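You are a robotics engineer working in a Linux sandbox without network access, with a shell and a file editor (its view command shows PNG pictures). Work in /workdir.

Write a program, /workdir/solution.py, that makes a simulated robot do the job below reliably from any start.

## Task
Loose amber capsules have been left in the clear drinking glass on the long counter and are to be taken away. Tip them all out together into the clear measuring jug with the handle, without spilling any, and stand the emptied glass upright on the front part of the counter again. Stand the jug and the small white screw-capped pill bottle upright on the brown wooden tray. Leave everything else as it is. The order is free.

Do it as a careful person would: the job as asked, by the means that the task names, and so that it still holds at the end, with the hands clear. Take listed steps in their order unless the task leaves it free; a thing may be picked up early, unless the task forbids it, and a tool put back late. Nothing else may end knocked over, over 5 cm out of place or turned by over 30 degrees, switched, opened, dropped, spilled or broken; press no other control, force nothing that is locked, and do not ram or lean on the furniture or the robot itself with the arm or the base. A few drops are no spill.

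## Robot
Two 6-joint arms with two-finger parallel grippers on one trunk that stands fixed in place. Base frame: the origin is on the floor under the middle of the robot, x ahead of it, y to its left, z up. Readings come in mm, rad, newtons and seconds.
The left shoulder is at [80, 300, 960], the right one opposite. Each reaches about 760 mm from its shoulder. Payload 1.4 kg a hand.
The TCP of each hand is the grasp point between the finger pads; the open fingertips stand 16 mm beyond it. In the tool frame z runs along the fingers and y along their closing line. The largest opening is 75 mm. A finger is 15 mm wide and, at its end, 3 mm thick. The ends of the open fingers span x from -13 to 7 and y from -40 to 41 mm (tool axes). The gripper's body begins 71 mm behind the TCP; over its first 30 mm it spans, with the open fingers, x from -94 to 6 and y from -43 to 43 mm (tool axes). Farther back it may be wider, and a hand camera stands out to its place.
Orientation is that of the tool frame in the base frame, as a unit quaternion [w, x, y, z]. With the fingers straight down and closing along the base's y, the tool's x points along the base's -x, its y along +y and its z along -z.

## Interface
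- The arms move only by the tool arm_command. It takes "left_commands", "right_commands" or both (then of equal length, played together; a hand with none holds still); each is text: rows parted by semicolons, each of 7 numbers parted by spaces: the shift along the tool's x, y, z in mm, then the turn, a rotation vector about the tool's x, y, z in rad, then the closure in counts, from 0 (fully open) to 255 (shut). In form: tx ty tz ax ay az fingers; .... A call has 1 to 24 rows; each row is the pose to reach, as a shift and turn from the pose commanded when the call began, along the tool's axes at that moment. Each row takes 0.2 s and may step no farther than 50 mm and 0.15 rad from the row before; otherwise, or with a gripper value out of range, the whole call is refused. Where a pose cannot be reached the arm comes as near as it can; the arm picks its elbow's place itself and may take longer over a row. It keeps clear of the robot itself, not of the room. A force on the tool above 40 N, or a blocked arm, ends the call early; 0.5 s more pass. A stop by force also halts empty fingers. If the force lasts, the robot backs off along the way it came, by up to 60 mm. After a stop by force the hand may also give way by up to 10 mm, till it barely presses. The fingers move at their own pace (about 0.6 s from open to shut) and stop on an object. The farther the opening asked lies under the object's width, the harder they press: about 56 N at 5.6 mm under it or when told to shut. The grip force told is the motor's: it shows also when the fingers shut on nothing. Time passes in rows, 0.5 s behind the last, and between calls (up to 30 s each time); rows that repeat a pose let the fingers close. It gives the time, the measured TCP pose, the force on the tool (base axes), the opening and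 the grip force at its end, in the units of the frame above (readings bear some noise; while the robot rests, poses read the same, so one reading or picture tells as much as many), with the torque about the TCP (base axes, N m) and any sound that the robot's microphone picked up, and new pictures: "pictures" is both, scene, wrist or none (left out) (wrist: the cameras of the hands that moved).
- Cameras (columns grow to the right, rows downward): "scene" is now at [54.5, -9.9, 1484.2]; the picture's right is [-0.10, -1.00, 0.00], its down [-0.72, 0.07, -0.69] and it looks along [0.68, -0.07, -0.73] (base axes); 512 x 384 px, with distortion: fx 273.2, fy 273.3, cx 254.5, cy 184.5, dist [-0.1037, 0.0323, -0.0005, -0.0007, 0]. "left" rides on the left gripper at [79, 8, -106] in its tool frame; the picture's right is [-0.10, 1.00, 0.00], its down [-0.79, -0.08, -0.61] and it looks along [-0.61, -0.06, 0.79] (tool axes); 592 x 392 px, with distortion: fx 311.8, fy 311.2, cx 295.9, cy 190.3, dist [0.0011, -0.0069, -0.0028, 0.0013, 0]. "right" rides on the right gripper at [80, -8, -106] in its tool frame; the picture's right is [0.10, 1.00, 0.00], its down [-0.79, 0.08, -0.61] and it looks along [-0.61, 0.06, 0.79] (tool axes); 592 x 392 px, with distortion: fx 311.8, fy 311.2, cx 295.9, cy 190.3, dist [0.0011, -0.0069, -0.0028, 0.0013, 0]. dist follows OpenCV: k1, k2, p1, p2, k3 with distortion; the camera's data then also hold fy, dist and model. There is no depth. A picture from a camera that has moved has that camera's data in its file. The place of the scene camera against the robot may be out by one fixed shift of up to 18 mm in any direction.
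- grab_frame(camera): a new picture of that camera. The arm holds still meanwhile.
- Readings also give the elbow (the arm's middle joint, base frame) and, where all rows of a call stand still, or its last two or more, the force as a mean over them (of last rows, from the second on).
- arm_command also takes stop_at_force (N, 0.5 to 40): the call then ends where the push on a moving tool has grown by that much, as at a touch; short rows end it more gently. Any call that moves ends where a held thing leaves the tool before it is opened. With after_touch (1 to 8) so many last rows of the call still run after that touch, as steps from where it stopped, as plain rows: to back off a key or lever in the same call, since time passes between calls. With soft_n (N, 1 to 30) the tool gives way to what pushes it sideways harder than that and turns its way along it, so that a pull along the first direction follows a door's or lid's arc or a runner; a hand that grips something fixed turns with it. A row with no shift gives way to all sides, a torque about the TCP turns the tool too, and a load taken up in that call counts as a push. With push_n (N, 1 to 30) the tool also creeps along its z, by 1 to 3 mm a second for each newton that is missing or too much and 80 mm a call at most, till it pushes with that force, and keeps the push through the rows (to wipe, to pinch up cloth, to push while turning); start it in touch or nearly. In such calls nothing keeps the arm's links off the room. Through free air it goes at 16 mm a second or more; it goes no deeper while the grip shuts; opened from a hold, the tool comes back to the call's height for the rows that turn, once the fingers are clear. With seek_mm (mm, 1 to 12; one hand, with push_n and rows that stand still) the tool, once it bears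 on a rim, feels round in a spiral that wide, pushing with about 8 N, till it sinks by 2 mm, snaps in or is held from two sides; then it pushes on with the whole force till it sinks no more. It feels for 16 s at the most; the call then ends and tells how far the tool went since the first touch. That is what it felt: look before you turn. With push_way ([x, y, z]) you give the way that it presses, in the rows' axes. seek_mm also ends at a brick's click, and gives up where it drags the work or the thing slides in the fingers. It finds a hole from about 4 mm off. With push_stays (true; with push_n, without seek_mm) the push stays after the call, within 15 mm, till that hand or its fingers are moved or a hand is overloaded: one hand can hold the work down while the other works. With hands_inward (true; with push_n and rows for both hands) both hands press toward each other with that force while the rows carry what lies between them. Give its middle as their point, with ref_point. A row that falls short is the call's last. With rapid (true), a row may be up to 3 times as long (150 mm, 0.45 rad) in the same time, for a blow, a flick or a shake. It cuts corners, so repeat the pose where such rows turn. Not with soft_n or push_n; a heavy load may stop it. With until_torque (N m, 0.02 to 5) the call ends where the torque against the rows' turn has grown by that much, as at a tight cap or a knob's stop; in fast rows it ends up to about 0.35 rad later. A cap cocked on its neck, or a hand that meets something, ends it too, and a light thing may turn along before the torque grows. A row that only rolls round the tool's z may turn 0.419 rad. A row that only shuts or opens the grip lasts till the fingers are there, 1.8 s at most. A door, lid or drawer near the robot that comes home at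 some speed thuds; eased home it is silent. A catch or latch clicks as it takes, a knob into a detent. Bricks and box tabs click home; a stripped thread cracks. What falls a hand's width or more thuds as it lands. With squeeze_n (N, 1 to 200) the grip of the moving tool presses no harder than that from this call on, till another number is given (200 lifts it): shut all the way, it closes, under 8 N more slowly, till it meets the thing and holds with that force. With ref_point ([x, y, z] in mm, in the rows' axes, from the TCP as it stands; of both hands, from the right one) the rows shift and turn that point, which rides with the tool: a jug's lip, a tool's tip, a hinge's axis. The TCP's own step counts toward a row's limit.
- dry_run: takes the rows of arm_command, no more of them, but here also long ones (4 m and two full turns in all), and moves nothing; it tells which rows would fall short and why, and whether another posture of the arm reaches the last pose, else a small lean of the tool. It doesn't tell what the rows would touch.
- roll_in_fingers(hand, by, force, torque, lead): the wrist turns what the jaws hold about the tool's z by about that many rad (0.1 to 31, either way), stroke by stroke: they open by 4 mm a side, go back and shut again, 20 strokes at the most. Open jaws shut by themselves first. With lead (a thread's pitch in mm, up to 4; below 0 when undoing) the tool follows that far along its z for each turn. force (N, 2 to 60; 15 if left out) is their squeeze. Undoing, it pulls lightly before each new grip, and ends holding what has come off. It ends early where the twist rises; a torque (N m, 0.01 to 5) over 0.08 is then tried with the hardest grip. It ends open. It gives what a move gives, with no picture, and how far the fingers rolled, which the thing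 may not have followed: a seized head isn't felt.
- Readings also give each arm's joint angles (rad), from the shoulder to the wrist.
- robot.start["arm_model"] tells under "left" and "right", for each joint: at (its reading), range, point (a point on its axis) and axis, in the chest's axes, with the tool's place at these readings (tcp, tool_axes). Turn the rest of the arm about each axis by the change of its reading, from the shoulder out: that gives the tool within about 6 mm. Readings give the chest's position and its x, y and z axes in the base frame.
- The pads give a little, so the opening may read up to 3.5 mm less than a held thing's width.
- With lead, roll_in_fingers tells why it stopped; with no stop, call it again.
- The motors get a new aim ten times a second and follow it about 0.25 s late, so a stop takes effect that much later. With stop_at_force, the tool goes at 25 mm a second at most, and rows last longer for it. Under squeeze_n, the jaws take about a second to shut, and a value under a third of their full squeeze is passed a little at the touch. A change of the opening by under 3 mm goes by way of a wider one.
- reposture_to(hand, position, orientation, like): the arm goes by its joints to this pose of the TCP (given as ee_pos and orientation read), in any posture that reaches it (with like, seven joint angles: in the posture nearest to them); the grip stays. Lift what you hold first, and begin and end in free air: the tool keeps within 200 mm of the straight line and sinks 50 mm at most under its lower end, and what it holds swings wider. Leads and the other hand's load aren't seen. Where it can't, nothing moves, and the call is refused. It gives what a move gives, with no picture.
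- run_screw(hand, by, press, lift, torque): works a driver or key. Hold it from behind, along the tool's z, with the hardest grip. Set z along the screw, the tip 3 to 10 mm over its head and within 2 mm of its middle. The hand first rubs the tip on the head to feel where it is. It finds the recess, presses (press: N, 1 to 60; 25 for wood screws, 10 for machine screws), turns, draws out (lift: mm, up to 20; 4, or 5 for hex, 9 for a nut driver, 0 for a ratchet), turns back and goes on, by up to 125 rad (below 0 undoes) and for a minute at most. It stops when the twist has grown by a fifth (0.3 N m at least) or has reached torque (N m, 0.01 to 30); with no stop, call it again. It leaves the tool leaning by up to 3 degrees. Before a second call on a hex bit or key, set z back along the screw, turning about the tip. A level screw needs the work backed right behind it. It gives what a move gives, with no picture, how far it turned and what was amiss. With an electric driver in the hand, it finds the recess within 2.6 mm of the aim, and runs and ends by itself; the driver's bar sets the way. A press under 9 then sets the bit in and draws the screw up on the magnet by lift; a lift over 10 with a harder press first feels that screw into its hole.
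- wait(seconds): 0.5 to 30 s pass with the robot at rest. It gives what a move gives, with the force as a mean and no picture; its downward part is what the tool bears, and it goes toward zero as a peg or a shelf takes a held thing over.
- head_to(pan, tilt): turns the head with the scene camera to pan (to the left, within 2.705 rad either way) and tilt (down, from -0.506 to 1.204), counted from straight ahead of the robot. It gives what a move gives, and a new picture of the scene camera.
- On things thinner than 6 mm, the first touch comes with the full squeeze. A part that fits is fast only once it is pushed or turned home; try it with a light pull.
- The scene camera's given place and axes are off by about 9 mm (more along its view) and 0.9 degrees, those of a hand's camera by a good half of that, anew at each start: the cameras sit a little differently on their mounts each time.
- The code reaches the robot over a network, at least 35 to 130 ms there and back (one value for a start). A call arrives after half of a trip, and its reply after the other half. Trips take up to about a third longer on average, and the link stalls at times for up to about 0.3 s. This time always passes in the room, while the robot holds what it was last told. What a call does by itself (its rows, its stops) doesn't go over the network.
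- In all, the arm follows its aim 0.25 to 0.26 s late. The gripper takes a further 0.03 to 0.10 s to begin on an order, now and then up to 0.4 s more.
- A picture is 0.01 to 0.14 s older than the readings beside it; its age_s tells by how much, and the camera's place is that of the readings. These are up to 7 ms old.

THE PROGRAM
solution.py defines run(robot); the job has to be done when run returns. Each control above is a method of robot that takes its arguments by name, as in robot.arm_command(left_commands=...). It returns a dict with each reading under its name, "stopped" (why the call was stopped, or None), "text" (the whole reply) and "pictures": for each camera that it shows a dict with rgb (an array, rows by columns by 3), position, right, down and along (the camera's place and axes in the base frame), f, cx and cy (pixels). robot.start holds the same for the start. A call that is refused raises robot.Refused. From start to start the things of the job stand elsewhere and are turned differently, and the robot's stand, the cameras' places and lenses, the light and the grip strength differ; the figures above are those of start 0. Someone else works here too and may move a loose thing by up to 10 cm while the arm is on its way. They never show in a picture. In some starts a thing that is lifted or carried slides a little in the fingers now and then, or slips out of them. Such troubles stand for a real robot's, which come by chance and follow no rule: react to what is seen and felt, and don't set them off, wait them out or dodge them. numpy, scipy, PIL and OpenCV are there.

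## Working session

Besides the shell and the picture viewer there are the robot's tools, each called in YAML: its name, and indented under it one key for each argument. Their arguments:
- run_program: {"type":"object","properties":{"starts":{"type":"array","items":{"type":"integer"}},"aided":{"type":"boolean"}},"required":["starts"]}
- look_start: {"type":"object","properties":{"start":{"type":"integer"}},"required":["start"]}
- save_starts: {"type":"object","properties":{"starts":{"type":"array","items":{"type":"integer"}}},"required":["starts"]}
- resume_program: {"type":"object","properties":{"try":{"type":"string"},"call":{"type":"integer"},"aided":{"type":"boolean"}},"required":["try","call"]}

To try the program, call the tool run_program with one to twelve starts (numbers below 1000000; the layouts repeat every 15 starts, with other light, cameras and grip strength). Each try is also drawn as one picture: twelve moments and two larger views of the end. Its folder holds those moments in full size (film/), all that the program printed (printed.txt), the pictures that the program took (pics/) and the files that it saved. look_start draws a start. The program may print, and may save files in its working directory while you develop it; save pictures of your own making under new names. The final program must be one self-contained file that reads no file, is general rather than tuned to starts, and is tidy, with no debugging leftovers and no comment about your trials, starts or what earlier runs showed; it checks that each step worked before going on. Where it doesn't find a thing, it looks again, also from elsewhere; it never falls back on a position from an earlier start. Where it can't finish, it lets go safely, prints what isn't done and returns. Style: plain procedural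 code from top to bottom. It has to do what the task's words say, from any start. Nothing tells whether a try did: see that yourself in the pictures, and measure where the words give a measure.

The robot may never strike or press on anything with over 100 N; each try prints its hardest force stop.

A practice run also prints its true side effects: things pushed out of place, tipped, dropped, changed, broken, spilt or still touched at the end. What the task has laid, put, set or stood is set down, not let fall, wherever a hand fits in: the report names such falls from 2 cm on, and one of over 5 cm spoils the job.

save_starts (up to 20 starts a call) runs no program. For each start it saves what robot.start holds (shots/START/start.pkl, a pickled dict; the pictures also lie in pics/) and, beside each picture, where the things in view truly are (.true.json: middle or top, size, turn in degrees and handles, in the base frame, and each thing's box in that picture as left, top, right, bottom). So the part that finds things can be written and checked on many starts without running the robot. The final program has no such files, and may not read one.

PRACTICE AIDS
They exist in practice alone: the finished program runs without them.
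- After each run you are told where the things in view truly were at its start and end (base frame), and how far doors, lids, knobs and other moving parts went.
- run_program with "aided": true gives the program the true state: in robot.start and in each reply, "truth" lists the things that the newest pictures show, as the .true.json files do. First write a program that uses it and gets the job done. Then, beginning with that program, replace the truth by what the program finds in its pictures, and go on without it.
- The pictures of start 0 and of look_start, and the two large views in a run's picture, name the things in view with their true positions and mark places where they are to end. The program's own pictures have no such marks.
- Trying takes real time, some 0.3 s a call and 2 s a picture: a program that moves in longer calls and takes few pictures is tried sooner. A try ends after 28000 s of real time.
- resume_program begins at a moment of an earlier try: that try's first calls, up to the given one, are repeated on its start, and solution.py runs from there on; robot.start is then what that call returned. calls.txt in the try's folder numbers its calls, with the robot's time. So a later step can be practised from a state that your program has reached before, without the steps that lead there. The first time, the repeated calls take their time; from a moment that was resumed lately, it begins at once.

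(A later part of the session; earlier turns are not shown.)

```bash
cd /workdir/dev; cat p1.py p2.py
```

```text
"""Tip the capsules from the glass into the jug, then stand the jug and the pill bottle on the tray.

The arms first look over the counter and calibrate themselves from those pictures. Things are
found by matching their outlines to the edges in the hand cameras' pictures, and are looked at
again before and after every grasp. Lengths are in mm, angles in rad unless they are times DEG.
"""
from types import SimpleNamespace

import cv2
import numpy as np
from scipy.spatial.distance import cdist
from scipy.spatial.transform import Rotation

DEG = np.pi / 180
UP = np.array([0.0, 0.0, 1.0])
SIDE = {"left": 1, "right": -1}
OTHER = {"left": "right", "right": "left"}


class Trouble(Exception):
    """A step did not work."""


# ---------------------------------------------------------------- the arms
# Joint angles are counted from: upper arm upright, forearm and fingers straight ahead.

UPPER_ARM, FOREARM, WRIST = 264.0, (245.0, 60.0), 74.0
WRIST_TO_TCP = np.array([44.0, 0.0, 166.3])
JOINT_LOW = np.array([-2.5, -1.535, -1.535, -1.535, -1.535, -2.059])
JOINT_HIGH = np.array([2.5, 2.059, 1.483, 1.535, 1.535, 2.059])
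PLAY = np.array([0.09, 0.02, 0, 0, 0.05, 0.04]) * DEG
MIRROR = {"left": np.ones(6), "right": np.array([-1, 1, 1, 1, -1, -1])}


def turn(axis, angle):
    """Rotation matrices about x, y or z (axis 0, 1 or 2)."""
    m = np.zeros(np.shape(angle) + (3, 3))
    i, j = (axis + 1) % 3, (axis + 2) % 3
    m[..., axis, axis] = 1
    m[..., i, i] = m[..., j, j] = np.cos(angle)
    m[..., j, i] = np.sin(angle)
    m[..., i, j] = -np.sin(angle)
    return m


def spin(vector):
    return Rotation.from_rotvec(vector).as_matrix()


def length(v):
    return np.linalg.norm(v, axis=-1)


def unit(v):
    return v / (length(v)[..., None] + 1e-12)


def apply(R, v):
    return (R @ np.asarray(v, float)[..., None])[..., 0]


def facing(heading, pitch, roll=0.0):
    """Tool axes for fingers that point along heading and pitch downwards, the camera underneath."""
    return turn(2, heading) @ turn(1, pitch + np.pi / 2) @ turn(2, roll)


def forward(hand, q):
    """TCP, tool axes, and a point on and the axis of each joint."""
    r1 = turn(2, q[..., 0])
    r2 = r1 @ turn(1, q[..., 1])
    r3 = r2 @ turn(1, q[..., 2])
    r4 = r3 @ turn(1, q[..., 3])
    R = r4 @ facing(q[..., 4], 0.0, q[..., 5])
    base = np.broadcast_to([60.0, 300.0 * SIDE[hand], 960.0], r1.shape[:-1])
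    shoulder = base + 20 * r1[..., 0]
    elbow = shoulder + UPPER_ARM * r2[..., 2]
    fore = elbow + FOREARM[0] * r3[..., 0] + FOREARM[1] * r3[..., 2]
    wrist = fore + WRIST * r4[..., 0]
    points = np.stack([base, shoulder, elbow, fore, wrist, wrist], -2)
    axes = np.stack([r1[..., 2], r1[..., 1], r1[..., 1], r1[..., 1], r4[..., 2], R[..., 2]], -2)
    return wrist + R @ WRIST_TO_TCP, R, points, axes


def inverse(hand, p, R):
    """Joint angles for a tool pose, NaN where it is out of reach."""
    w = p - R @ WRIST_TO_TCP - [60.0, 300.0 * SIDE[hand], 960.0]
    q1 = np.arctan2(w[..., 1], w[..., 0])
    local = turn(2, -q1) @ R
    slope = np.arctan2(-local[..., 2, 2], local[..., 0, 2])
    q5 = np.arcsin(np.clip(local[..., 1, 2], -1, 1))
    q6 = np.arctan2(local[..., 1, 0], local[..., 1, 1])
    ahead = length(w[..., :2]) - 20 - WRIST * np.cos(slope)
    above = w[..., 2] + WRIST * np.sin(slope)
    a, b, c = UPPER_ARM, np.hypot(*FOREARM), np.hypot(ahead, above)
    with np.errstate(invalid="ignore"):
        q2 = np.arctan2(ahead, above) - np.arccos((a * a + c * c - b * b) / (2 * a * c))
        q3 = np.arccos((c * c - a * a - b * b) / (2 * a * b)) - np.arctan2(*FOREARM)
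    return np.stack([q1, q2, q3, slope - q2 - q3, q5, q6], -1)


def slack(state, hand, q):
    """How far the motors are from their limits and the elbow from being straight."""
    q = q - state.errors[hand][:6]
    room = np.minimum(np.minimum(q - JOINT_LOW, JOINT_HIGH - q).min(-1), q[..., 2] + 1.05)
    return np.nan_to_num(room, nan=-1.0)


def read_joints(reply, hand):
    q = np.array(reply[hand + "_joint angles"])[[0, 1, 3, 4, 5, 6]]
    return (q - [0, 0, np.pi / 2, 0, np.pi / 2, 0]) * [-1, 1, 1, 1, 1, -1] * MIRROR[hand]


def weight_torques(hand, q, centres, weights):
    """Torques about the joints (N m) from weights (N) on the links behind them, the last on the tool."""
    points, axes = forward(hand, q)[2:]
    levers = np.cross(centres - points[:, None], -UP) @ axes[..., None]
    return np.triu(levers[..., 0] / 1000) @ np.array(weights, float)


def own_torques(hand, q):
    p, R, points = forward(hand, q)[:3]
    centres = np.vstack([(points[:-1] + points[1:]) / 2, p + R @ [-44, 0, -100]])
    return weight_torques(hand, q, centres, [0, 14.7, 9.8, 4.9, 3.9, 5.9])


def bend(hand, q):
    """How much the joints give, behind their motors, under the arm's own weight."""
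    return own_torques(hand, q) * [0, 0.05, 0.05, 0.5, 0.6, 0] * DEG


def true_joints(state, hand, reply=None):
    reply = reply or state.reply
    q = read_joints(reply, hand)
    return q + state.errors[hand][:6] + bend(hand, q) - PLAY * reply.get(hand + "_way", 0)


def tool_pose(state, hand, reply=None):
    return forward(hand, true_joints(state, hand, reply))[:2]


# Balls (x, y, z, radius) in the tool's axes; a finger's y counts from its inner face.
FINGER_BALLS = np.array([[-2, 2, 9, 7], [-5, 2, -3, 10], [-10, 3, -18, 13], [-9, 7, -38, 14], [-32, 6, -36, 13],
                         [-9, 12, -58, 16], [-35, 12, -58, 16], [-60, 12, -60, 15], [-83, 12, -66, 15]], float)
BODY_BALLS = np.array([[x, y, -88, 20] for x in (-12, -44, -76) for y in (-40, -14, 14, 40)]
                      + [[-44, 0, z, 33] for z in (-115, -145, -175)]
                      + [[x, 0, -119, 11] for x in (0, 20, 40, 60)], float)


def arm_balls(hand, q, opening):
    """Centres and radii of balls that cover the arm: fingers, gripper, camera, then the links."""
    p, R, points, axes = forward(hand, q)
    finger = FINGER_BALLS + [0, opening / 2, 0, 0]
    balls = np.vstack([finger, finger * [1, -1, 1, 1], BODY_BALLS, [87, 8 * SIDE[hand], -114, 17]])
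    steps = np.linspace(0, 1, 5)[:, None]
    links = [points[..., j, None, :] * (1 - steps) + points[..., j + 1, None, :] * steps for j in (1, 2)]
    motor = points[..., 4, None, :] + 62 * axes[..., 4, None, :]
    centres = np.concatenate([p[..., None, :] + balls[:, :3] @ np.swapaxes(R, -1, -2), motor] + links, -2)
    return centres, np.r_[balls[:, 3], [45.0] * 11]


# ---------------------------------------------------------------- cameras and self-calibration

FINGERTIP = np.array([4.0, 1.5, 15.0])
FINGER_CORNERS = [np.array([[6, 0, 16], [6, 4, 16], [-10, 0, 16], [-31, 0, -17], [6, 9, -17], [6, 0, -17]], float),
                  np.array([[-31, 0, -17], [6, 9, -17], [6, 0, -17], [-57, 0, -42], [6, 25, -52], [6, 25, -70],
                            [6, 0, -70], [-57, 0, -70]], float)]
PALM_CORNERS = np.array([[x, y, z] for x in (6, -94) for y in (-45, 45) for z in (-63, -85)], float)


def camera_axes(picture):
    return Rotation.from_matrix(np.column_stack([picture[k] for k in ("right", "down", "along")])).as_matrix()


def nominal_mount(start, hand):
    """The hand camera's given place and axes in the tool's axes."""
    p, R = forward(hand, read_joints(start, hand))[:2]
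    picture = start["pictures"][hand]
    return (picture["position"] - p) @ R, R.T @ camera_axes(picture)


def mount(state, hand):
    place, axes = state.mounts[hand]
    return place + state.errors[hand][6:9], spin(state.errors[hand][9:]) @ axes


def camera_pose(state, hand, reply):
    p, R = tool_pose(state, hand, reply)
    place, axes = mount(state, hand)
    return p + R @ place, R @ axes


def lens_matrix(picture):
    return np.array([[picture["f"], 0, picture["cx"]], [0, picture["fy"], picture["cy"]], [0, 0, 1]])


def new_view(hand, picture, reply):
    """A picture, freed of its distortion, with the readings that go with it."""
    K = lens_matrix(picture)
    rgb = cv2.undistort(np.ascontiguousarray(picture["rgb"]), K, np.array(picture["dist"], float))
    return SimpleNamespace(hand=hand, rgb=rgb, reply=reply, focal=np.diag(K)[:2], middle=K[:2, 2])


def pixels(view, local):
    """Pixels of points that are given in the camera's axes."""
    return local[..., :2] / np.maximum(local[..., 2:], 1.0) * view.focal + view.middle


def project(view, points):
    return pixels(view, (points - view.place) @ view.axes)


def cross_matrix(v):
    return np.cross(np.eye(3), v[..., None, :])


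def pixel_slopes(view, local):
    """How the pixels of points change with the points, in the camera's axes."""
    depth = np.maximum(local[:, 2], 50.0)[:, None]
    slopes = np.concatenate([np.eye(2) / depth[..., None], (-local[:, :2] / depth ** 2)[..., None]], 2)
    return slopes * view.focal[:, None]


def fingertip_points(opening):
    return (FINGERTIP + [0, opening / 2, 0]) * np.array([[1, 1, 1], [1, -1, 1]])


def fingertip_pixels(state, views):
    """Where one camera sees the tips of its open fingers, which are dark in all of its pictures."""
    grey = np.max([v.rgb.mean(2) for v in views], 0).astype(np.float32)
    place, axes = state.mounts[views[0].hand]
    tips = []
    for u, v in pixels(views[0], (fingertip_points(75) - place) @ axes).astype(int):
        window = cv2.resize(grey[v - 45:v + 45, u - 45:u + 45], None, fx=4, fy=4)
        dark = window < np.percentile(window, [3, 70]).mean()
        labels, boxes = cv2.connectedComponentsWithStats(dark.astype(np.uint8))[1:3]
        rows, columns = np.nonzero(labels == 1 + boxes[1:, cv2.CC_STAT_AREA].argmax())
        tip = np.array([columns[rows < rows.min() + 12].mean(), rows.min()])
        tips.append((tip + 0.5) / 4 - 0.5 + [u - 45, v - 45])
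    return np.array(tips)


def feature_tracks(views, posed):
    """Rows of (view, track, column, row) for spots that several pictures show.

    Once the views are posed, only spots that agree with their poses are paired."""
    parent = {}

    def root(node):
        while parent.setdefault(node, node) != node:
            node = parent[node]
        return node

    for i, a in enumerate(views):
        for j, b in enumerate(views[:i]):
            rays_a = np.c_[(a.spots - a.middle) / a.focal, np.ones(len(a.spots))] @ a.axes.T
            rays_b = np.c_[(b.spots - b.middle) / b.focal, np.ones(len(b.spots))] @ b.axes.T
            miss = np.abs(unit(np.cross(b.place - a.place, rays_a)) @ unit(rays_b).T)
            unlike = np.sqrt(np.maximum(2 - 2 * a.looks @ b.looks.T, 0)) + (miss > (0.012 if posed else 0.14))
            best, two = unlike.argmin(1), np.partition(unlike, 1, axis=1)
            mutual = unlike.argmin(0)[best] == np.arange(len(best))
            pairs = np.flatnonzero(mutual & (two[:, 0] < 0.8 * two[:, 1]) & (two[:, 0] < 0.45))
            if not posed and len(pairs) >= 12:
                agree = cv2.findEssentialMat(a.spots[pairs], b.spots[best[pairs]],
                                             np.vstack([np.c_[np.diag(a.focal), a.middle], UP]),
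                                             cv2.USAC_MAGSAC, 0.999, 1.0)[1]
                pairs = pairs[:0] if agree is None else pairs[agree.ravel() > 0]
            if len(pairs) >= (5 if posed else 12):
                for k in pairs:
                    parent[root((i, k))] = root((j, best[k]))
    groups = {}
    for node in list(parent):
        groups.setdefault(root(node), []).append(node)
    tracks = [g for g in groups.values() if len({i for i, k in g}) == len(g)]
    return np.array([(i, n, *views[i].spots[k]) for n, g in enumerate(tracks) for i, k in g]).reshape(-1, 4)


def adjust(state, views, tracks, tips, widest):
    """Bundle adjustment of each arm's six joint offsets and its camera's shift and turn on its mount.

    Every view also gets a small error of its own. Returns the number of sightings that agree."""
    seen_in, track, seen_at = tracks[:, 0].astype(int), tracks[:, 1].astype(int), tracks[:, 2:]
    n_views, n_tracks = len(views), track.max() + 1
    arm_spread = np.r_[np.array([1.5, 0.4, 0.4, 2.5, 1.5, 2.0]) * DEG, [5.0] * 3, [0.4 * DEG] * 3]
    spread = np.r_[arm_spread, arm_spread, np.tile([0.5] * 3 + [0.12 * DEG] * 3, n_views)]
    x = np.r_[state.errors["left"], state.errors["right"], np.zeros(6 * n_views)]
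    first = {"left": 0, "right": 12}
    state.errors = {hand: x[k:k + 12] for hand, k in first.items()}
    spots = None
    for step in range(22):
        chain = np.eye(6 * n_views, len(x), 24)
        for i, view in enumerate(views):
            own, k = x[24 + 6 * i:30 + 6 * i], first[view.hand]
            place, axes = camera_pose(state, view.hand, view.reply)
            view.place, view.axes = place + own[:3], spin(own[3:]) @ axes
            R, points, joint_axes = forward(view.hand, true_joints(state, view.hand, view.reply))[1:]
            chain[6 * i:6 * i + 6, k:k + 12] = np.block([[np.cross(joint_axes, place - points).T, R, 0 * R],
                                                         [joint_axes.T, 0 * R, R]])
        places = np.array([v.place for v in views])[seen_in]
        axes = np.array([v.axes for v in views])[seen_in]
        if spots is None:
            rays = unit(apply(axes, np.c_[(seen_at - views[0].middle) / views[0].focal, np.ones(len(track))]))
            across = np.eye(3) * 1.001 - rays[:, :, None] * rays[:, None, :]
            lhs, rhs = np.zeros((n_tracks, 3, 3)), np.zeros((n_tracks, 3))
            np.add.at(lhs, track, across)
            np.add.at(rhs, track, apply(across, places + 600 * rays))
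            spots = apply(np.linalg.inv(lhs), rhs)
        local = apply(np.swapaxes(axes, 1, 2), spots[track] - places)
        miss = seen_at - pixels(views[0], local)
        weight = (local[:, 2] > 80) / (max(0.6, widest * 0.75 ** step) ** 2 + length(miss) ** 2)
        by_spot = pixel_slopes(views[0], local) @ np.swapaxes(axes, 1, 2)
        slopes = np.concatenate([-by_spot, by_spot @ cross_matrix(spots[track] - places), by_spot, miss[..., None]], 2)
        products = np.swapaxes(slopes, 1, 2) @ slopes * weight[:, None, None]
        of_view, of_spot = np.zeros((n_views, 10, 10)), np.zeros((n_tracks, 10, 10))
        np.add.at(of_view, seen_in, products)
        np.add.at(of_spot, track, products)
        coupling = np.zeros((n_tracks, n_views, 6, 3))
        coupling[track, seen_in] = products[:, :6, 6:9]
        coupling = coupling.reshape(n_tracks, -1, 3)
        loose = np.linalg.inv(of_spot[:, 6:9, 6:9] + 1e-6 * np.eye(3))
        lhs = -np.tensordot(coupling @ loose, coupling, ([0, 2], [0, 2]))
        rhs = of_view[:, :6, 9].ravel() - apply(coupling @ loose, of_spot[:, 6:9, 9]).sum(0)
        for i in range(n_views):
            lhs[6 * i:6 * i + 6, 6 * i:6 * i + 6] += of_view[i, :6, :6]
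        lhs, rhs = chain.T @ lhs @ chain + np.diag(spread ** -2), chain.T @ rhs - x / spread ** 2
        for hand, k in first.items():
            place, axes = mount(state, hand)
            reach = fingertip_points(state.widest[hand]) - place
            by_tip = pixel_slopes(views[0], reach @ axes) @ axes.T
            slopes = np.concatenate([-by_tip, by_tip @ cross_matrix(reach)], 2).reshape(4, 6)
            lhs[k + 6:k + 12, k + 6:k + 12] += slopes.T @ slopes / 0.4 ** 2
            rhs[k + 6:k + 12] += slopes.T @ (tips[hand] - pixels(views[0], reach @ axes)).ravel() / 0.4 ** 2
        change = np.linalg.solve(lhs, rhs)
        x += change
        spots += apply(loose, of_spot[:, 6:9, 9] - (chain @ change) @ coupling)
    return np.bincount(seen_in, length(miss) < 1, n_views)


def calibrate(state, views):
    """Find the errors of both arms and cameras from pictures of the same room."""
    sift = cv2.SIFT_create(contrastThreshold=0.012, enable_precise_upscale=True)
    tips = {}
    for hand in SIDE:
        own = [v for v in views if v.hand == hand]
        tips[hand] = fingertip_pixels(state, own)
        gripper = (np.max([v.rgb.mean(2) for v in own], 0) < 110).astype(np.uint8)
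        for view in own:
            points, looks = sift.detectAndCompute(cv2.cvtColor(view.rgb, cv2.COLOR_RGB2GRAY),
                                                  1 - cv2.dilate(gripper, np.ones((11, 11))))
            view.spots = np.array([p.pt for p in points])
            view.looks = np.sqrt(looks / looks.sum(1, keepdims=True))
            view.place, view.axes = camera_pose(state, hand, view.reply)
    for posed, widest in ((False, 15.0), (True, 4.0), (True, 2.0)):
        tracks = feature_tracks(views, posed)
        if len(tracks) < 100:
            return False
        agreeing = adjust(state, views, tracks, tips, widest)
    state.agreeing = agreeing
    return all(np.median([n for n, v in zip(agreeing, views) if v.hand == hand]) >= 25 for hand in SIDE)


# ---------------------------------------------------------------- seeing things
# A thing's pose is the middle of its foot (x, y, z), its lean about x and y, and its turn about its axis.

def ring(height, radius, count, opaque=False):
    """Rows of point, direction and outward normal; a line with no normal shows from all sides."""
    out = turn(2, np.arange(count) * 2 * np.pi / count)
    return np.c_[radius * out[..., 0] + height * UP, out[..., 1], opaque * out[..., 0]]


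def line(a, b, count, normal=(0, 0, 0)):
    a, b = np.array(a, float), np.array(b, float)
    return np.array([[*(a + (b - a) * (k + 0.5) / count), *unit(b - a), *normal] for k in range(count)])


def rectangle(half_length, half_width, height, facing_out=0):
    corners = np.array([[half_length, half_width, height]] * 4) * [[1, 1, 1], [-1, 1, 1], [-1, -1, 1], [1, -1, 1]]
    return np.vstack([line(a, b, int(length(b - a) / 28), facing_out * np.cross(unit(b - a), UP))
                      for a, b in zip(corners, np.roll(corners, -1, 0))])


def flank(heights, radii, count):
    """Rows of height, radius and slope along the side of a round thing."""
    z = np.interp(np.arange(count) + 0.5, [0, count], [heights[0], heights[-1]])
    return np.c_[z, np.interp(z, heights, radii), np.interp(z + 0.5, heights, radii) - np.interp(z - 0.5, heights, radii)]


def tint(points, amber=0.0, dark=0.0, white=0.0):
    return np.c_[points[:, :3], np.tile([amber, dark, white], (len(points), 1))]


def new_shape(lines, side=np.zeros((0, 3)), tints=np.zeros((0, 6)), step=5.0, turns=(0.0,)):
    return SimpleNamespace(lines=np.vstack(lines), flank=side, tints=tints, step=step, turns=np.array(turns))


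GLASS_SIDE = [0, 15, 30, 45, 60, 85, 100], [29, 30.3, 33, 34.3, 35.3, 36.5, 37]
BOTTLE_SIDE = [0, 62, 72, 80, 100], [26, 26, 21.5, 21.5, 21.5]
JUG_SIDE = [0, 145], [49, 58.3]
HANDLE_OUT = 94.0
TRAY_HALF, TRAY_WALL, TRAY_FLOOR, TRAY_HEIGHT = np.array([178.2, 67.0]), 8.0, 7.0, 32.0

GLASS = new_shape([ring(100, 36.5, 20), ring(0.5, 28.5, 10)], flank(*GLASS_SIDE, 16))
FULL_GLASS = new_shape([ring(100, 36.5, 20), ring(0.5, 28.5, 10, True), ring(13, 25, 10, True)], GLASS.flank,
                       tint(np.vstack([ring(19, 7, 3), ring(19, 17, 7)]), amber=0.3))
BOTTLE = new_shape([ring(99, 20.7, 16), ring(79.5, 21.3, 8, True), ring(55, 26, 16, True), ring(1.5, 25.5, 12, True)],
                   np.vstack([flank([3, 60], [26, 26], 8), flank([63, 75], [25.5, 19.5], 2), flank([81, 98], [21.3, 21.3], 4)]),
                   tint(np.vstack([ring(z, 10, 3) for z in (18, 34, 50, 95)]), white=0.12))
JUG = new_shape([ring(145, 57.7, 20), ring(0, 39.5, 16), ring(1, 49.3, 12)], flank(*JUG_SIDE, 16), step=6.0)
HANDLE = new_shape([line([-36, y, 140], [-5, y, 140], 3) for y in (-9, 9)]
                   + [line([-141, y, 145], [-163, y / 6, 145], 3) for y in (-30, 30)], flank([50, 128], [8.5, 8.5], 10))
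TRAY = new_shape([rectangle(*TRAY_HALF, TRAY_HEIGHT), rectangle(*TRAY_HALF, 0, 1)],
                 tints=np.vstack([tint(rectangle(*TRAY_HALF - 14, 20), dark=1), tint(rectangle(*TRAY_HALF + 22, 20), dark=-0.5)]),
                 step=22.0, turns=np.arange(0, 180, 10) * DEG)
COUNTER_EDGE = new_shape([line([x, -400, z], [x, 500, z], 24) for x, z in ((0, 0), (-2, -34))],
                         step=4.0, turns=np.arange(-8, 8.1, 0.5) * DEG)


def prepare(state, view):
    """Pose a view, and mark its edges, its colours and what the robot itself hides in it."""
    view.place, view.axes = camera_pose(state, view.hand, view.reply)
    clear = np.ones(view.rgb.shape[:2], np.float32)
    p, R = tool_pose(state, view.hand, view.reply)
    gap = [0, view.reply[view.hand + "_opening"] / 2, 0]
    for corners in [(c + gap) * [1, side, 1] for c in FINGER_CORNERS for side in (1, -1)] + [PALM_CORNERS]:
        cv2.fillConvexPoly(clear, cv2.convexHull(project(view, p + corners @ R.T).round().astype(np.int32)), 0)
    other = OTHER[view.hand]
    centres, radii = arm_balls(other, true_joints(state, other, view.reply), view.reply[other + "_opening"])
    for local, radius in zip((centres - view.place) @ view.axes, radii):
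        if local[2] > radius + 20:
            size = radius * view.focal[0] * length(local) / local[2] ** 2
            cv2.circle(clear, pixels(view, local).round().astype(int), int(size), 0, -1)
    clear[:2] = clear[-2:] = clear[:, :2] = clear[:, -2:] = 0
    clear = cv2.erode(clear, np.ones((7, 7)))

    logs = np.log(cv2.GaussianBlur(view.rgb.astype(np.float32), (0, 0), 0.8) + 20)
    light, warmth = logs.mean(2), logs[..., 0] - logs[..., 2]
    tones = np.dstack([light, 1.5 * warmth])
    gx, gy = cv2.Scharr(tones, -1, 1, 0) / 32, cv2.Scharr(tones, -1, 0, 1) / 32
    xx, yy, xy = (gx * gx).sum(2), (gy * gy).sum(2), (gx * gy).sum(2)
    power = xx + yy + 1e-12
    grain = np.percentile(power[clear > 0], 25)
    crest = clear * power / cv2.dilate(power, None) / (power + cv2.GaussianBlur(power, (0, 0), 3) + 4 * grain)
    view.edges = {0: np.dstack([(xx - yy) * crest, 2 * xy * crest, clear])}

    bright = (light > np.percentile(light[clear > 0], 50)) & (clear > 0)
    light, warmth = light - np.median(light[bright]), warmth - np.median(warmth[bright])
    redness = logs[..., 0] - logs[..., 1] - np.median((logs[..., 0] - logs[..., 1])[bright])
    amber = (warmth > 0.22) & (light > -1.0) & (redness < 0.55 * warmth)
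    view.colours = np.dstack([amber, light < -0.55, (warmth < -0.06) & (light > -0.7), clear > 0]) * clear[..., None]
    return view


def sample(image, at):
    return cv2.remap(image, np.clip(at, -9, 9999).astype(np.float32), None, cv2.INTER_LINEAR)


def edges_at(view, at, spread):
    """The view's edges at some pixels, widened so that they still count about that many pixels off."""
    sigma = int(2 ** np.floor(np.clip(np.log2(spread + 1e-3) + 0.5, -1, 4)))
    if sigma not in view.edges:
        blurred = cv2.GaussianBlur(view.edges[0], (0, 0), sigma)
        view.edges[sigma] = blurred[::sigma, ::sigma] * np.float32([1 + sigma / 2, 1 + sigma / 2, 1])
    return sample(view.edges[sigma], at / max(sigma, 1))


def pose_axes(poses):
    return turn(0, poses[..., 3]) @ turn(1, poses[..., 4]) @ turn(2, poses[..., 5])


def outline(shape, view, feet, axes):
    """Points and directions of a thing's outline in the camera's axes, and which of them face it."""
    feet, axes = (feet - view.place) @ view.axes, view.axes.T @ axes
    feet, to_camera = feet[:, None].astype(np.float32), np.swapaxes(axes, 1, 2).astype(np.float32)
    points, ways, normals = [part.astype(np.float32) @ to_camera for part in np.split(shape.lines, 3, 1)]
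    points += feet
    shown = (points * normals).sum(-1) <= 0
    z, radius, slope = shape.flank.astype(np.float32).T[..., None]
    axis = to_camera[:, 2:]
    above = -(feet * axis).sum(-1, keepdims=True)
    towards = -feet - above * axis
    cosine = (radius + slope * (above - z)) / length(towards)[..., None]
    across = np.sqrt(np.maximum(1 - cosine ** 2, 0)) * np.cross(axis, unit(towards))
    for out in (cosine * unit(towards) + across, cosine * unit(towards) - across):
        points = np.concatenate([points, feet + z * axis + radius * out], 1)
        ways = np.concatenate([ways, axis + slope * out], 1)
        shown = np.concatenate([shown, np.abs(cosine[..., 0]) < 1], 1)
    return points, ways, shown & (points[..., 2] > 30)


def agreement(shape, views, poses, blur=0.0):
    """How well the pictures bear out each pose, from about 0 to 1, and how many pictures' worth is seen."""
    feet, axes = poses[:, :3], pose_axes(poses)
    edges = colour = seen = seen_colour = share = 0
    for view in views:
        points, ways, shown = outline(shape, view, feet, axes)
        du, dv = np.moveaxis(ways[..., :2] * points[..., 2:] - points[..., :2] * ways[..., 2:], -1, 0)
        spread = blur * view.focal[0] / length(np.median(feet, 0) - view.place)
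        found = edges_at(view, pixels(view, points), spread) * shown[..., None]
        edges += ((found[..., 0] * (dv * dv - du * du) - found[..., 1] * 2 * du * dv) / (du * du + dv * dv + 1e-6)).mean(1)
        seen += found[..., 2].mean(1)
        share += found[..., 2].sum(1) / np.maximum(shown.sum(1), 1)
        if len(shape.tints):
            spots = (feet[:, None] + shape.tints[:, :3] @ np.swapaxes(axes, 1, 2) - view.place) @ view.axes
            found = sample(view.colours, pixels(view, spots)) * (spots[..., 2:] > 30)
            colour += (found[..., :3] * shape.tints[:, 3:]).sum(-1).mean(1)
            seen_colour += found[..., 3].mean(1)
    doubt = 0.15 * np.sqrt(len(views))
    return edges / (seen + doubt) + colour / (seen_colour + doubt), share


def refine(shape, views, pose, steps, rounds=7):
    """The best pose near a given one. Each row of steps is a way in which it may be off, and how far."""
    chance = np.random.default_rng(0)
    sizes = length(steps * [1, 1, 1, 60, 60, 100])
    middle, cover = np.zeros(len(steps)), np.eye(len(steps))
    for k in range(rounds):
        tries = chance.multivariate_normal(middle, cover, 60 * len(steps))
        blur = 0.45 * np.sqrt(np.mean(np.diag(cover) * sizes ** 2))
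        merit = agreement(shape, views, pose + tries @ steps, blur)[0] * np.exp(-0.01 * length(tries) ** 2)
        best = tries[np.argsort(-merit)[:len(tries) // 8]]
        middle, cover = best.mean(0), 0.8 * np.cov(best.T) + 0.15 * cover
    score, seen = agreement(shape, views, (pose + middle @ steps)[None])
    return pose + middle @ steps, score[0], seen[0]


def upright_steps(shape, across, up):
    steps = np.diag([across, across, up, 0, 0, across / 200 * (len(shape.turns) > 1)])
    return steps[steps.any(1)]


def search(shape, views, low, high, height):
    """The best upright pose with its foot in a rectangle."""
    x, y, yaw = np.meshgrid(*[np.arange(a, b + 1, shape.step) for a, b in zip(low, high)], shape.turns, indexing="ij")
    poses = np.stack([x, y, 0 * x + height, 0 * x, 0 * x, yaw], -1).reshape(-1, 6)
    scores = np.concatenate([agreement(shape, views, part, 0.5 * shape.step)[0]
                             for part in np.array_split(poses, len(poses) // 2000 + 1)])
    fits = []
    for k in range(3):
        pose = poses[scores.argmax()]
        fits.append(refine(shape, views, pose, upright_steps(shape, 0.6 * shape.step, 1.0)))
        scores[length(poses[:, :2] - pose[:2]) < 3 * shape.step] = -1
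    return max(fits, key=lambda fit: fit[1])
```

```bash
cd /workdir/dev; cat p3.py
```

```text
# ---------------------------------------------------------------- keeping clear

CLUTTER = ((250, 65), (400, 450))  # from so far behind the counter's front edge on, things stand so high
ARMS_APART = 35.0
PARK = np.array([25, -30, 0, 80, 0, 0]) * DEG


def things(state):
    return [state.glass, state.jug, state.bottle]


def corner_gap(a, b):
    """Distance from a body that ends at a = 0 one way and at b = 0 the other."""
    return np.hypot(np.maximum(a, 0), np.maximum(b, 0)) + np.minimum(np.maximum(a, b), 0)


def in_frame(pose, points):
    return (points - pose[:3]) @ pose_axes(pose)


def room_gap(state, points, radii, grasped=None, floor=True):
    """The least distance of balls from the counter and all that stands on it.

    The fingers, whose balls come first, may touch the body of the grasped thing."""
    height = points[..., 2] - state.counter[2]
    gaps = [2 * (height - radii)] * floor
    gaps += [corner_gap(back - in_frame(state.counter, points)[..., 0], height - tall) - radii for back, tall in CLUTTER]
    from_wall = np.abs(in_frame(state.tray.pose, points)[..., :2]) - TRAY_HALF + TRAY_WALL / 2
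    gaps.append(corner_gap(np.abs(from_wall.max(-1)) - TRAY_WALL / 2, height - TRAY_HEIGHT) - radii)
    for thing in things(state):
        if thing.hand is None:
            local = in_frame(thing.pose, points)
            for out, radius, tall in thing.posts:
                gaps.append(corner_gap(length(local[..., :2] - [out, 0]) - radius, local[..., 2] - tall) - radii)
                if grasped and thing.name == grasped.name and out == 0:
                    gaps[-1][..., :2 * len(FINGER_BALLS)] = np.inf
    return np.min(gaps, (0, -1))


def arm_gap(hand, q, other_q):
    """The least distance between the two arms, for rows of joint angles of each."""
    centres, radii = arm_balls(hand, q, 75)
    others = arm_balls(OTHER[hand], other_q, 75)[0].reshape(-1, 3)
    apart = cdist(centres.reshape(-1, 3), others) - np.tile(radii, len(other_q))
    return (apart.min(1).reshape(len(q), -1) - radii).min(1)


def held_by(state, hand):
    return next((thing for thing in things(state) if thing.hand == hand), None)


def load_gap(state, hand, q, thing, hold):
    p, R = forward(hand, q)[:2]
    return room_gap(state, p[:, None] + (hold.foot + thing.hull @ hold.axes.T) @ np.swapaxes(R, 1, 2), 0.0)


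def clearance(state, hand, q):
    """The least distances of an arm, with what it holds, from the room and from the other arm."""
    gap = room_gap(state, *arm_balls(hand, q, state.reply[hand + "_opening"]))
    thing = held_by(state, hand)
    if thing:
        gap = np.minimum(gap, load_gap(state, hand, q, thing, thing.hold))
    return np.c_[gap, arm_gap(hand, q, state.goal[OTHER[hand]][None]) - ARMS_APART]


def swing(a, b):
    """Joint angles that change evenly from a to b."""
    return np.linspace(a, b, 2 + int(np.abs(b - a).max() / 0.04))


def straight(hand, a, b):
    """Joint angles that take the tool from a to b in a straight line, turning evenly."""
    (p, p_end), (R, R_end) = forward(hand, np.array([a, b]))[:2]
    twist = Rotation.from_matrix(R_end @ R.T).as_rotvec()
    share = np.linspace(0, 1, 2 + int(length(p_end - p) / 12 + length(twist) / 0.06))[:, None]
    return inverse(hand, p + share * (p_end - p), spin(share * twist) @ R)


def shifted(hand, q, shift):
    p, R = forward(hand, q)[:2]
    return inverse(hand, p + shift, R)


def travelled(hand, path):
    """The way along a path, with turns counted by how far they move the gripper's ends."""
    p, R = forward(hand, path)[:2]
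    steps = np.maximum(length(np.diff(p, axis=0)), 340 * length(np.diff(R, axis=0).reshape(-1, 9)) / np.sqrt(2))
    return np.r_[0, np.cumsum(np.maximum(steps, 270 * np.abs(np.diff(path, axis=0)).max(1)))]


def route(state, hand, goal):
    """A short path to the goal that keeps clear, and keeps a held thing as it is."""
    start = state.goal[hand]
    if clearance(state, hand, goal[None]).min() < 0:
        return None
    detours = []
    for end in (start, goal):
        inward = -turn(2, end[0])[:, 0]
        ways = [shifted(hand, end, up * UP + back * inward) for up in (0, 50, 110, 180) for back in (0, 70, 150)]
        detours.append([straight(hand, end, q) for q in ways if slack(state, hand, q) > 0.02] or [end[None]])
    paths = [np.vstack([out, straight(hand, out[-1], back[-1]) if held_by(state, hand) else swing(out[-1], back[-1]),
                        back[::-1]]) for out in detours[0] for back in detours[1]]
    least_slack = min(0.02, slack(state, hand, start) - 0.01)
    paths = [path for path in paths if slack(state, hand, path).min() > least_slack]
    best, best_margin = None, -12
    for path in sorted(paths, key=lambda path: travelled(hand, path)[-1]):
        way, gap = travelled(hand, path)[:, None], clearance(state, hand, path)
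        wanted = np.minimum(28, np.minimum(gap[0] + 0.25 * way, gap[-1] + 0.25 * (way[-1] - way)) - 3)
        margin = (gap - wanted).min()
        if margin > best_margin and (gap > np.minimum(4, np.minimum(gap[0], gap[-1]) - 2)).all():
            best, best_margin = path, margin
        if best_margin >= 0:
            break
    return best


# ---------------------------------------------------------------- moving

FRICTION = np.array([0.2, 0.19, 0.3, 0.12, 0.26, 0.3]) * DEG
FRICTION_PER_NM = np.array([0, 0.05, 0, 0.25, 0.73, 0]) * DEG
SOFTNESS = np.array([0.78, 0.78, 0.78, 5.7, 5.7, 5.7]) * DEG  # how far the motors give under 1 N m of load


def motor_aims(state, hand, rows):
    """Aims that bring the joints to these angles in spite of their offsets, their friction and the load."""
    thing, aims = held_by(state, hand), []
    for q in rows:
        state.way[hand] = np.clip(state.way[hand] + (q - state.goal[hand]) / (0.15 * DEG), -1, 1)
        state.goal[hand] = q
        load = np.zeros(6)
        if thing and thing.lifted:
            p, R = forward(hand, q)[:2]
            centre = p + R @ (thing.hold.foot + 0.42 * thing.posts[0][2] * thing.hold.axes[:, 2])
            load = weight_torques(hand, q, np.tile(centre, (6, 1)), [0] * 5 + [thing.weight])
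        friction = FRICTION + FRICTION_PER_NM * np.abs(own_torques(hand, q) + load)
        aims.append(q - state.errors[hand][:6] - bend(hand, q) - SOFTNESS * load + friction * state.way[hand])
    return np.array(aims)


def take_aim(robot, state, hand, aim):
    p, R = forward(hand, aim)[:2]
    state.reply = robot.reposture_to(hand=hand, position=p.tolist(),
                                     orientation=np.roll(Rotation.from_matrix(R).as_quat(), 1).tolist())
    state.aim[hand] = aim


def command(robot, state, aims):
    """One call with rows of motor angles for one hand or both."""
    aims, texts = {hand: np.clip(rows, JOINT_LOW + 0.01, JOINT_HIGH - 0.01) for hand, rows in aims.items()}, {}
    for hand, rows in aims.items():
        p0, R0 = forward(hand, state.aim[hand])[:2]
        p, R = forward(hand, rows)[:2]
        steps = np.c_[(p - p0) @ R0, Rotation.from_matrix(R0.T @ R).as_rotvec()]
        texts[hand + "_commands"] = ";".join(" ".join(f"{v:.4f}" for v in step) + f" {state.closure[hand]}"
                                             for step in steps)
    try:
        reply = robot.arm_command(**texts)
    except robot.Refused:
        state.goal.update({hand: true_joints(state, hand) for hand in aims})
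        raise
    state.reply = {**reply, **{hand + "_way": state.way[hand] for hand in SIDE}}
    state.aim.update({hand: rows[-1] for hand, rows in aims.items()})
    if reply["stopped"] or "out of reach" in reply["text"]:
        note("STOP", reply["text"])
        state.views = []
        for thing in things(state) + [state.tray]:
            thing.sure = False
        for hand in aims:
            state.aim[hand], state.goal[hand] = read_joints(reply, hand), true_joints(state, hand)
            state.way[hand] = np.zeros(6)
        for hand in aims if "commanded pose is now the measured one" not in reply["text"] else ():
            take_aim(robot, state, hand, state.aim[hand])
        raise Trouble(reply["stopped"] or "a move fell short")


def has_slid(state, thing):
    return abs(state.reply[thing.hand + "_opening"] - thing.width) > 3


def follow(robot, state, paths, speed=200.0, carried=None):
    """Move one hand or both along their paths, starting and stopping gently and minding a carried thing."""
    ways = {hand: travelled(hand, path) + 1e-6 * np.arange(len(path)) for hand, path in paths.items()}
    rows = max(way[-1] for way in ways.values()) / (0.2 * speed)
    calls = 1 + int(rows / (6 if carried else 19))
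    pace = np.ones(3 + int(rows / calls))
    pace[[0, -1]] = 0.4
    for k in range(calls):
        share = (k + np.cumsum(np.r_[pace, 0]) / pace.sum()) / calls
        points = {hand: np.column_stack([np.interp(share * ways[hand][-1], ways[hand], q) for q in path.T])
                  for hand, path in paths.items()}
        command(robot, state, {hand: motor_aims(state, hand, points[hand]) for hand in paths})
        if carried and has_slid(state, carried):
            raise Trouble(f"the {carried.name} has slid in the fingers")


def settle(robot, state, hand, within=(2.5, 2.5, 2.5)):
    """Nudge the joints until the tool lies this near its goal, along the tool's axes."""
    goal = target = state.goal[hand]
    p, R, points, axes = forward(hand, goal)
    slopes, trim = np.cross(axes, p - points).T, np.zeros(6)
    for attempt in range(7):
        q = true_joints(state, hand)
        if (np.abs(slopes @ (goal - q) @ R) < within).all() and np.abs(goal - q).max() < 1.2 * DEG:
            return
        trim = np.clip(trim + 0.4 * (target - q), -1.2 * DEG, 1.2 * DEG)
        # The wrist makes up for what is too small a step for the arm's sticky joints.
        target = np.where(np.r_[np.abs(goal - q)[:3] < 0.3 * DEG, [False] * 3], q, goal)
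        target[3:5] += np.linalg.solve(slopes[:, 3:5].T @ slopes[:, 3:5] + 40 ** 2 * np.eye(2),
                                       slopes[:, 3:5].T @ slopes @ (goal - target))
        state.way[hand] = np.where(np.abs(target - q) > 0.1 * DEG, np.sign(target - q), 0.3 * state.way[hand])
        command(robot, state, {hand: motor_aims(state, hand, [goal, goal]) + target - goal + trim})
    if length(slopes @ (goal - true_joints(state, hand))) > 8:
        raise Trouble(f"the {hand} hand doesn't get to its place")


def slide(robot, state, hand, goal, speed=50.0):
    path = straight(hand, state.goal[hand], goal) if slack(state, hand, goal) > 0 else goal[None]
    if slack(state, hand, path).min() <= 0:
        raise Trouble(f"the {hand} hand can't reach that far")
    follow(robot, state, {hand: path}, speed)


def park(robot, state, hand):
    goal = PARK * MIRROR[hand]
    if np.abs(goal - state.goal[hand]).max() > 0.01:
        path = route(state, hand, goal)
        if path is None:
            raise Trouble(f"the {hand} arm has no clear way back")
        follow(robot, state, {hand: path})


def travel(robot, state, hand, goal):
    """Go to the goal by a clear way, parking the other arm if that helps."""
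    path = route(state, hand, goal)
    if path is None and not held_by(state, OTHER[hand]):
        park(robot, state, OTHER[hand])
        path = route(state, hand, goal)
    if path is None:
        raise Trouble(f"the {hand} arm has no clear way")
    follow(robot, state, {hand: path}, 110.0 if held_by(state, hand) else 200.0, held_by(state, hand))


def set_fingers(robot, state, hand, opening):
    state.closure[hand] = int(255 * (1 - opening / 75))
    state.way[hand] = 0.3 * state.way[hand]
    command(robot, state, {hand: motor_aims(state, hand, [state.goal[hand]] * 5)})
```

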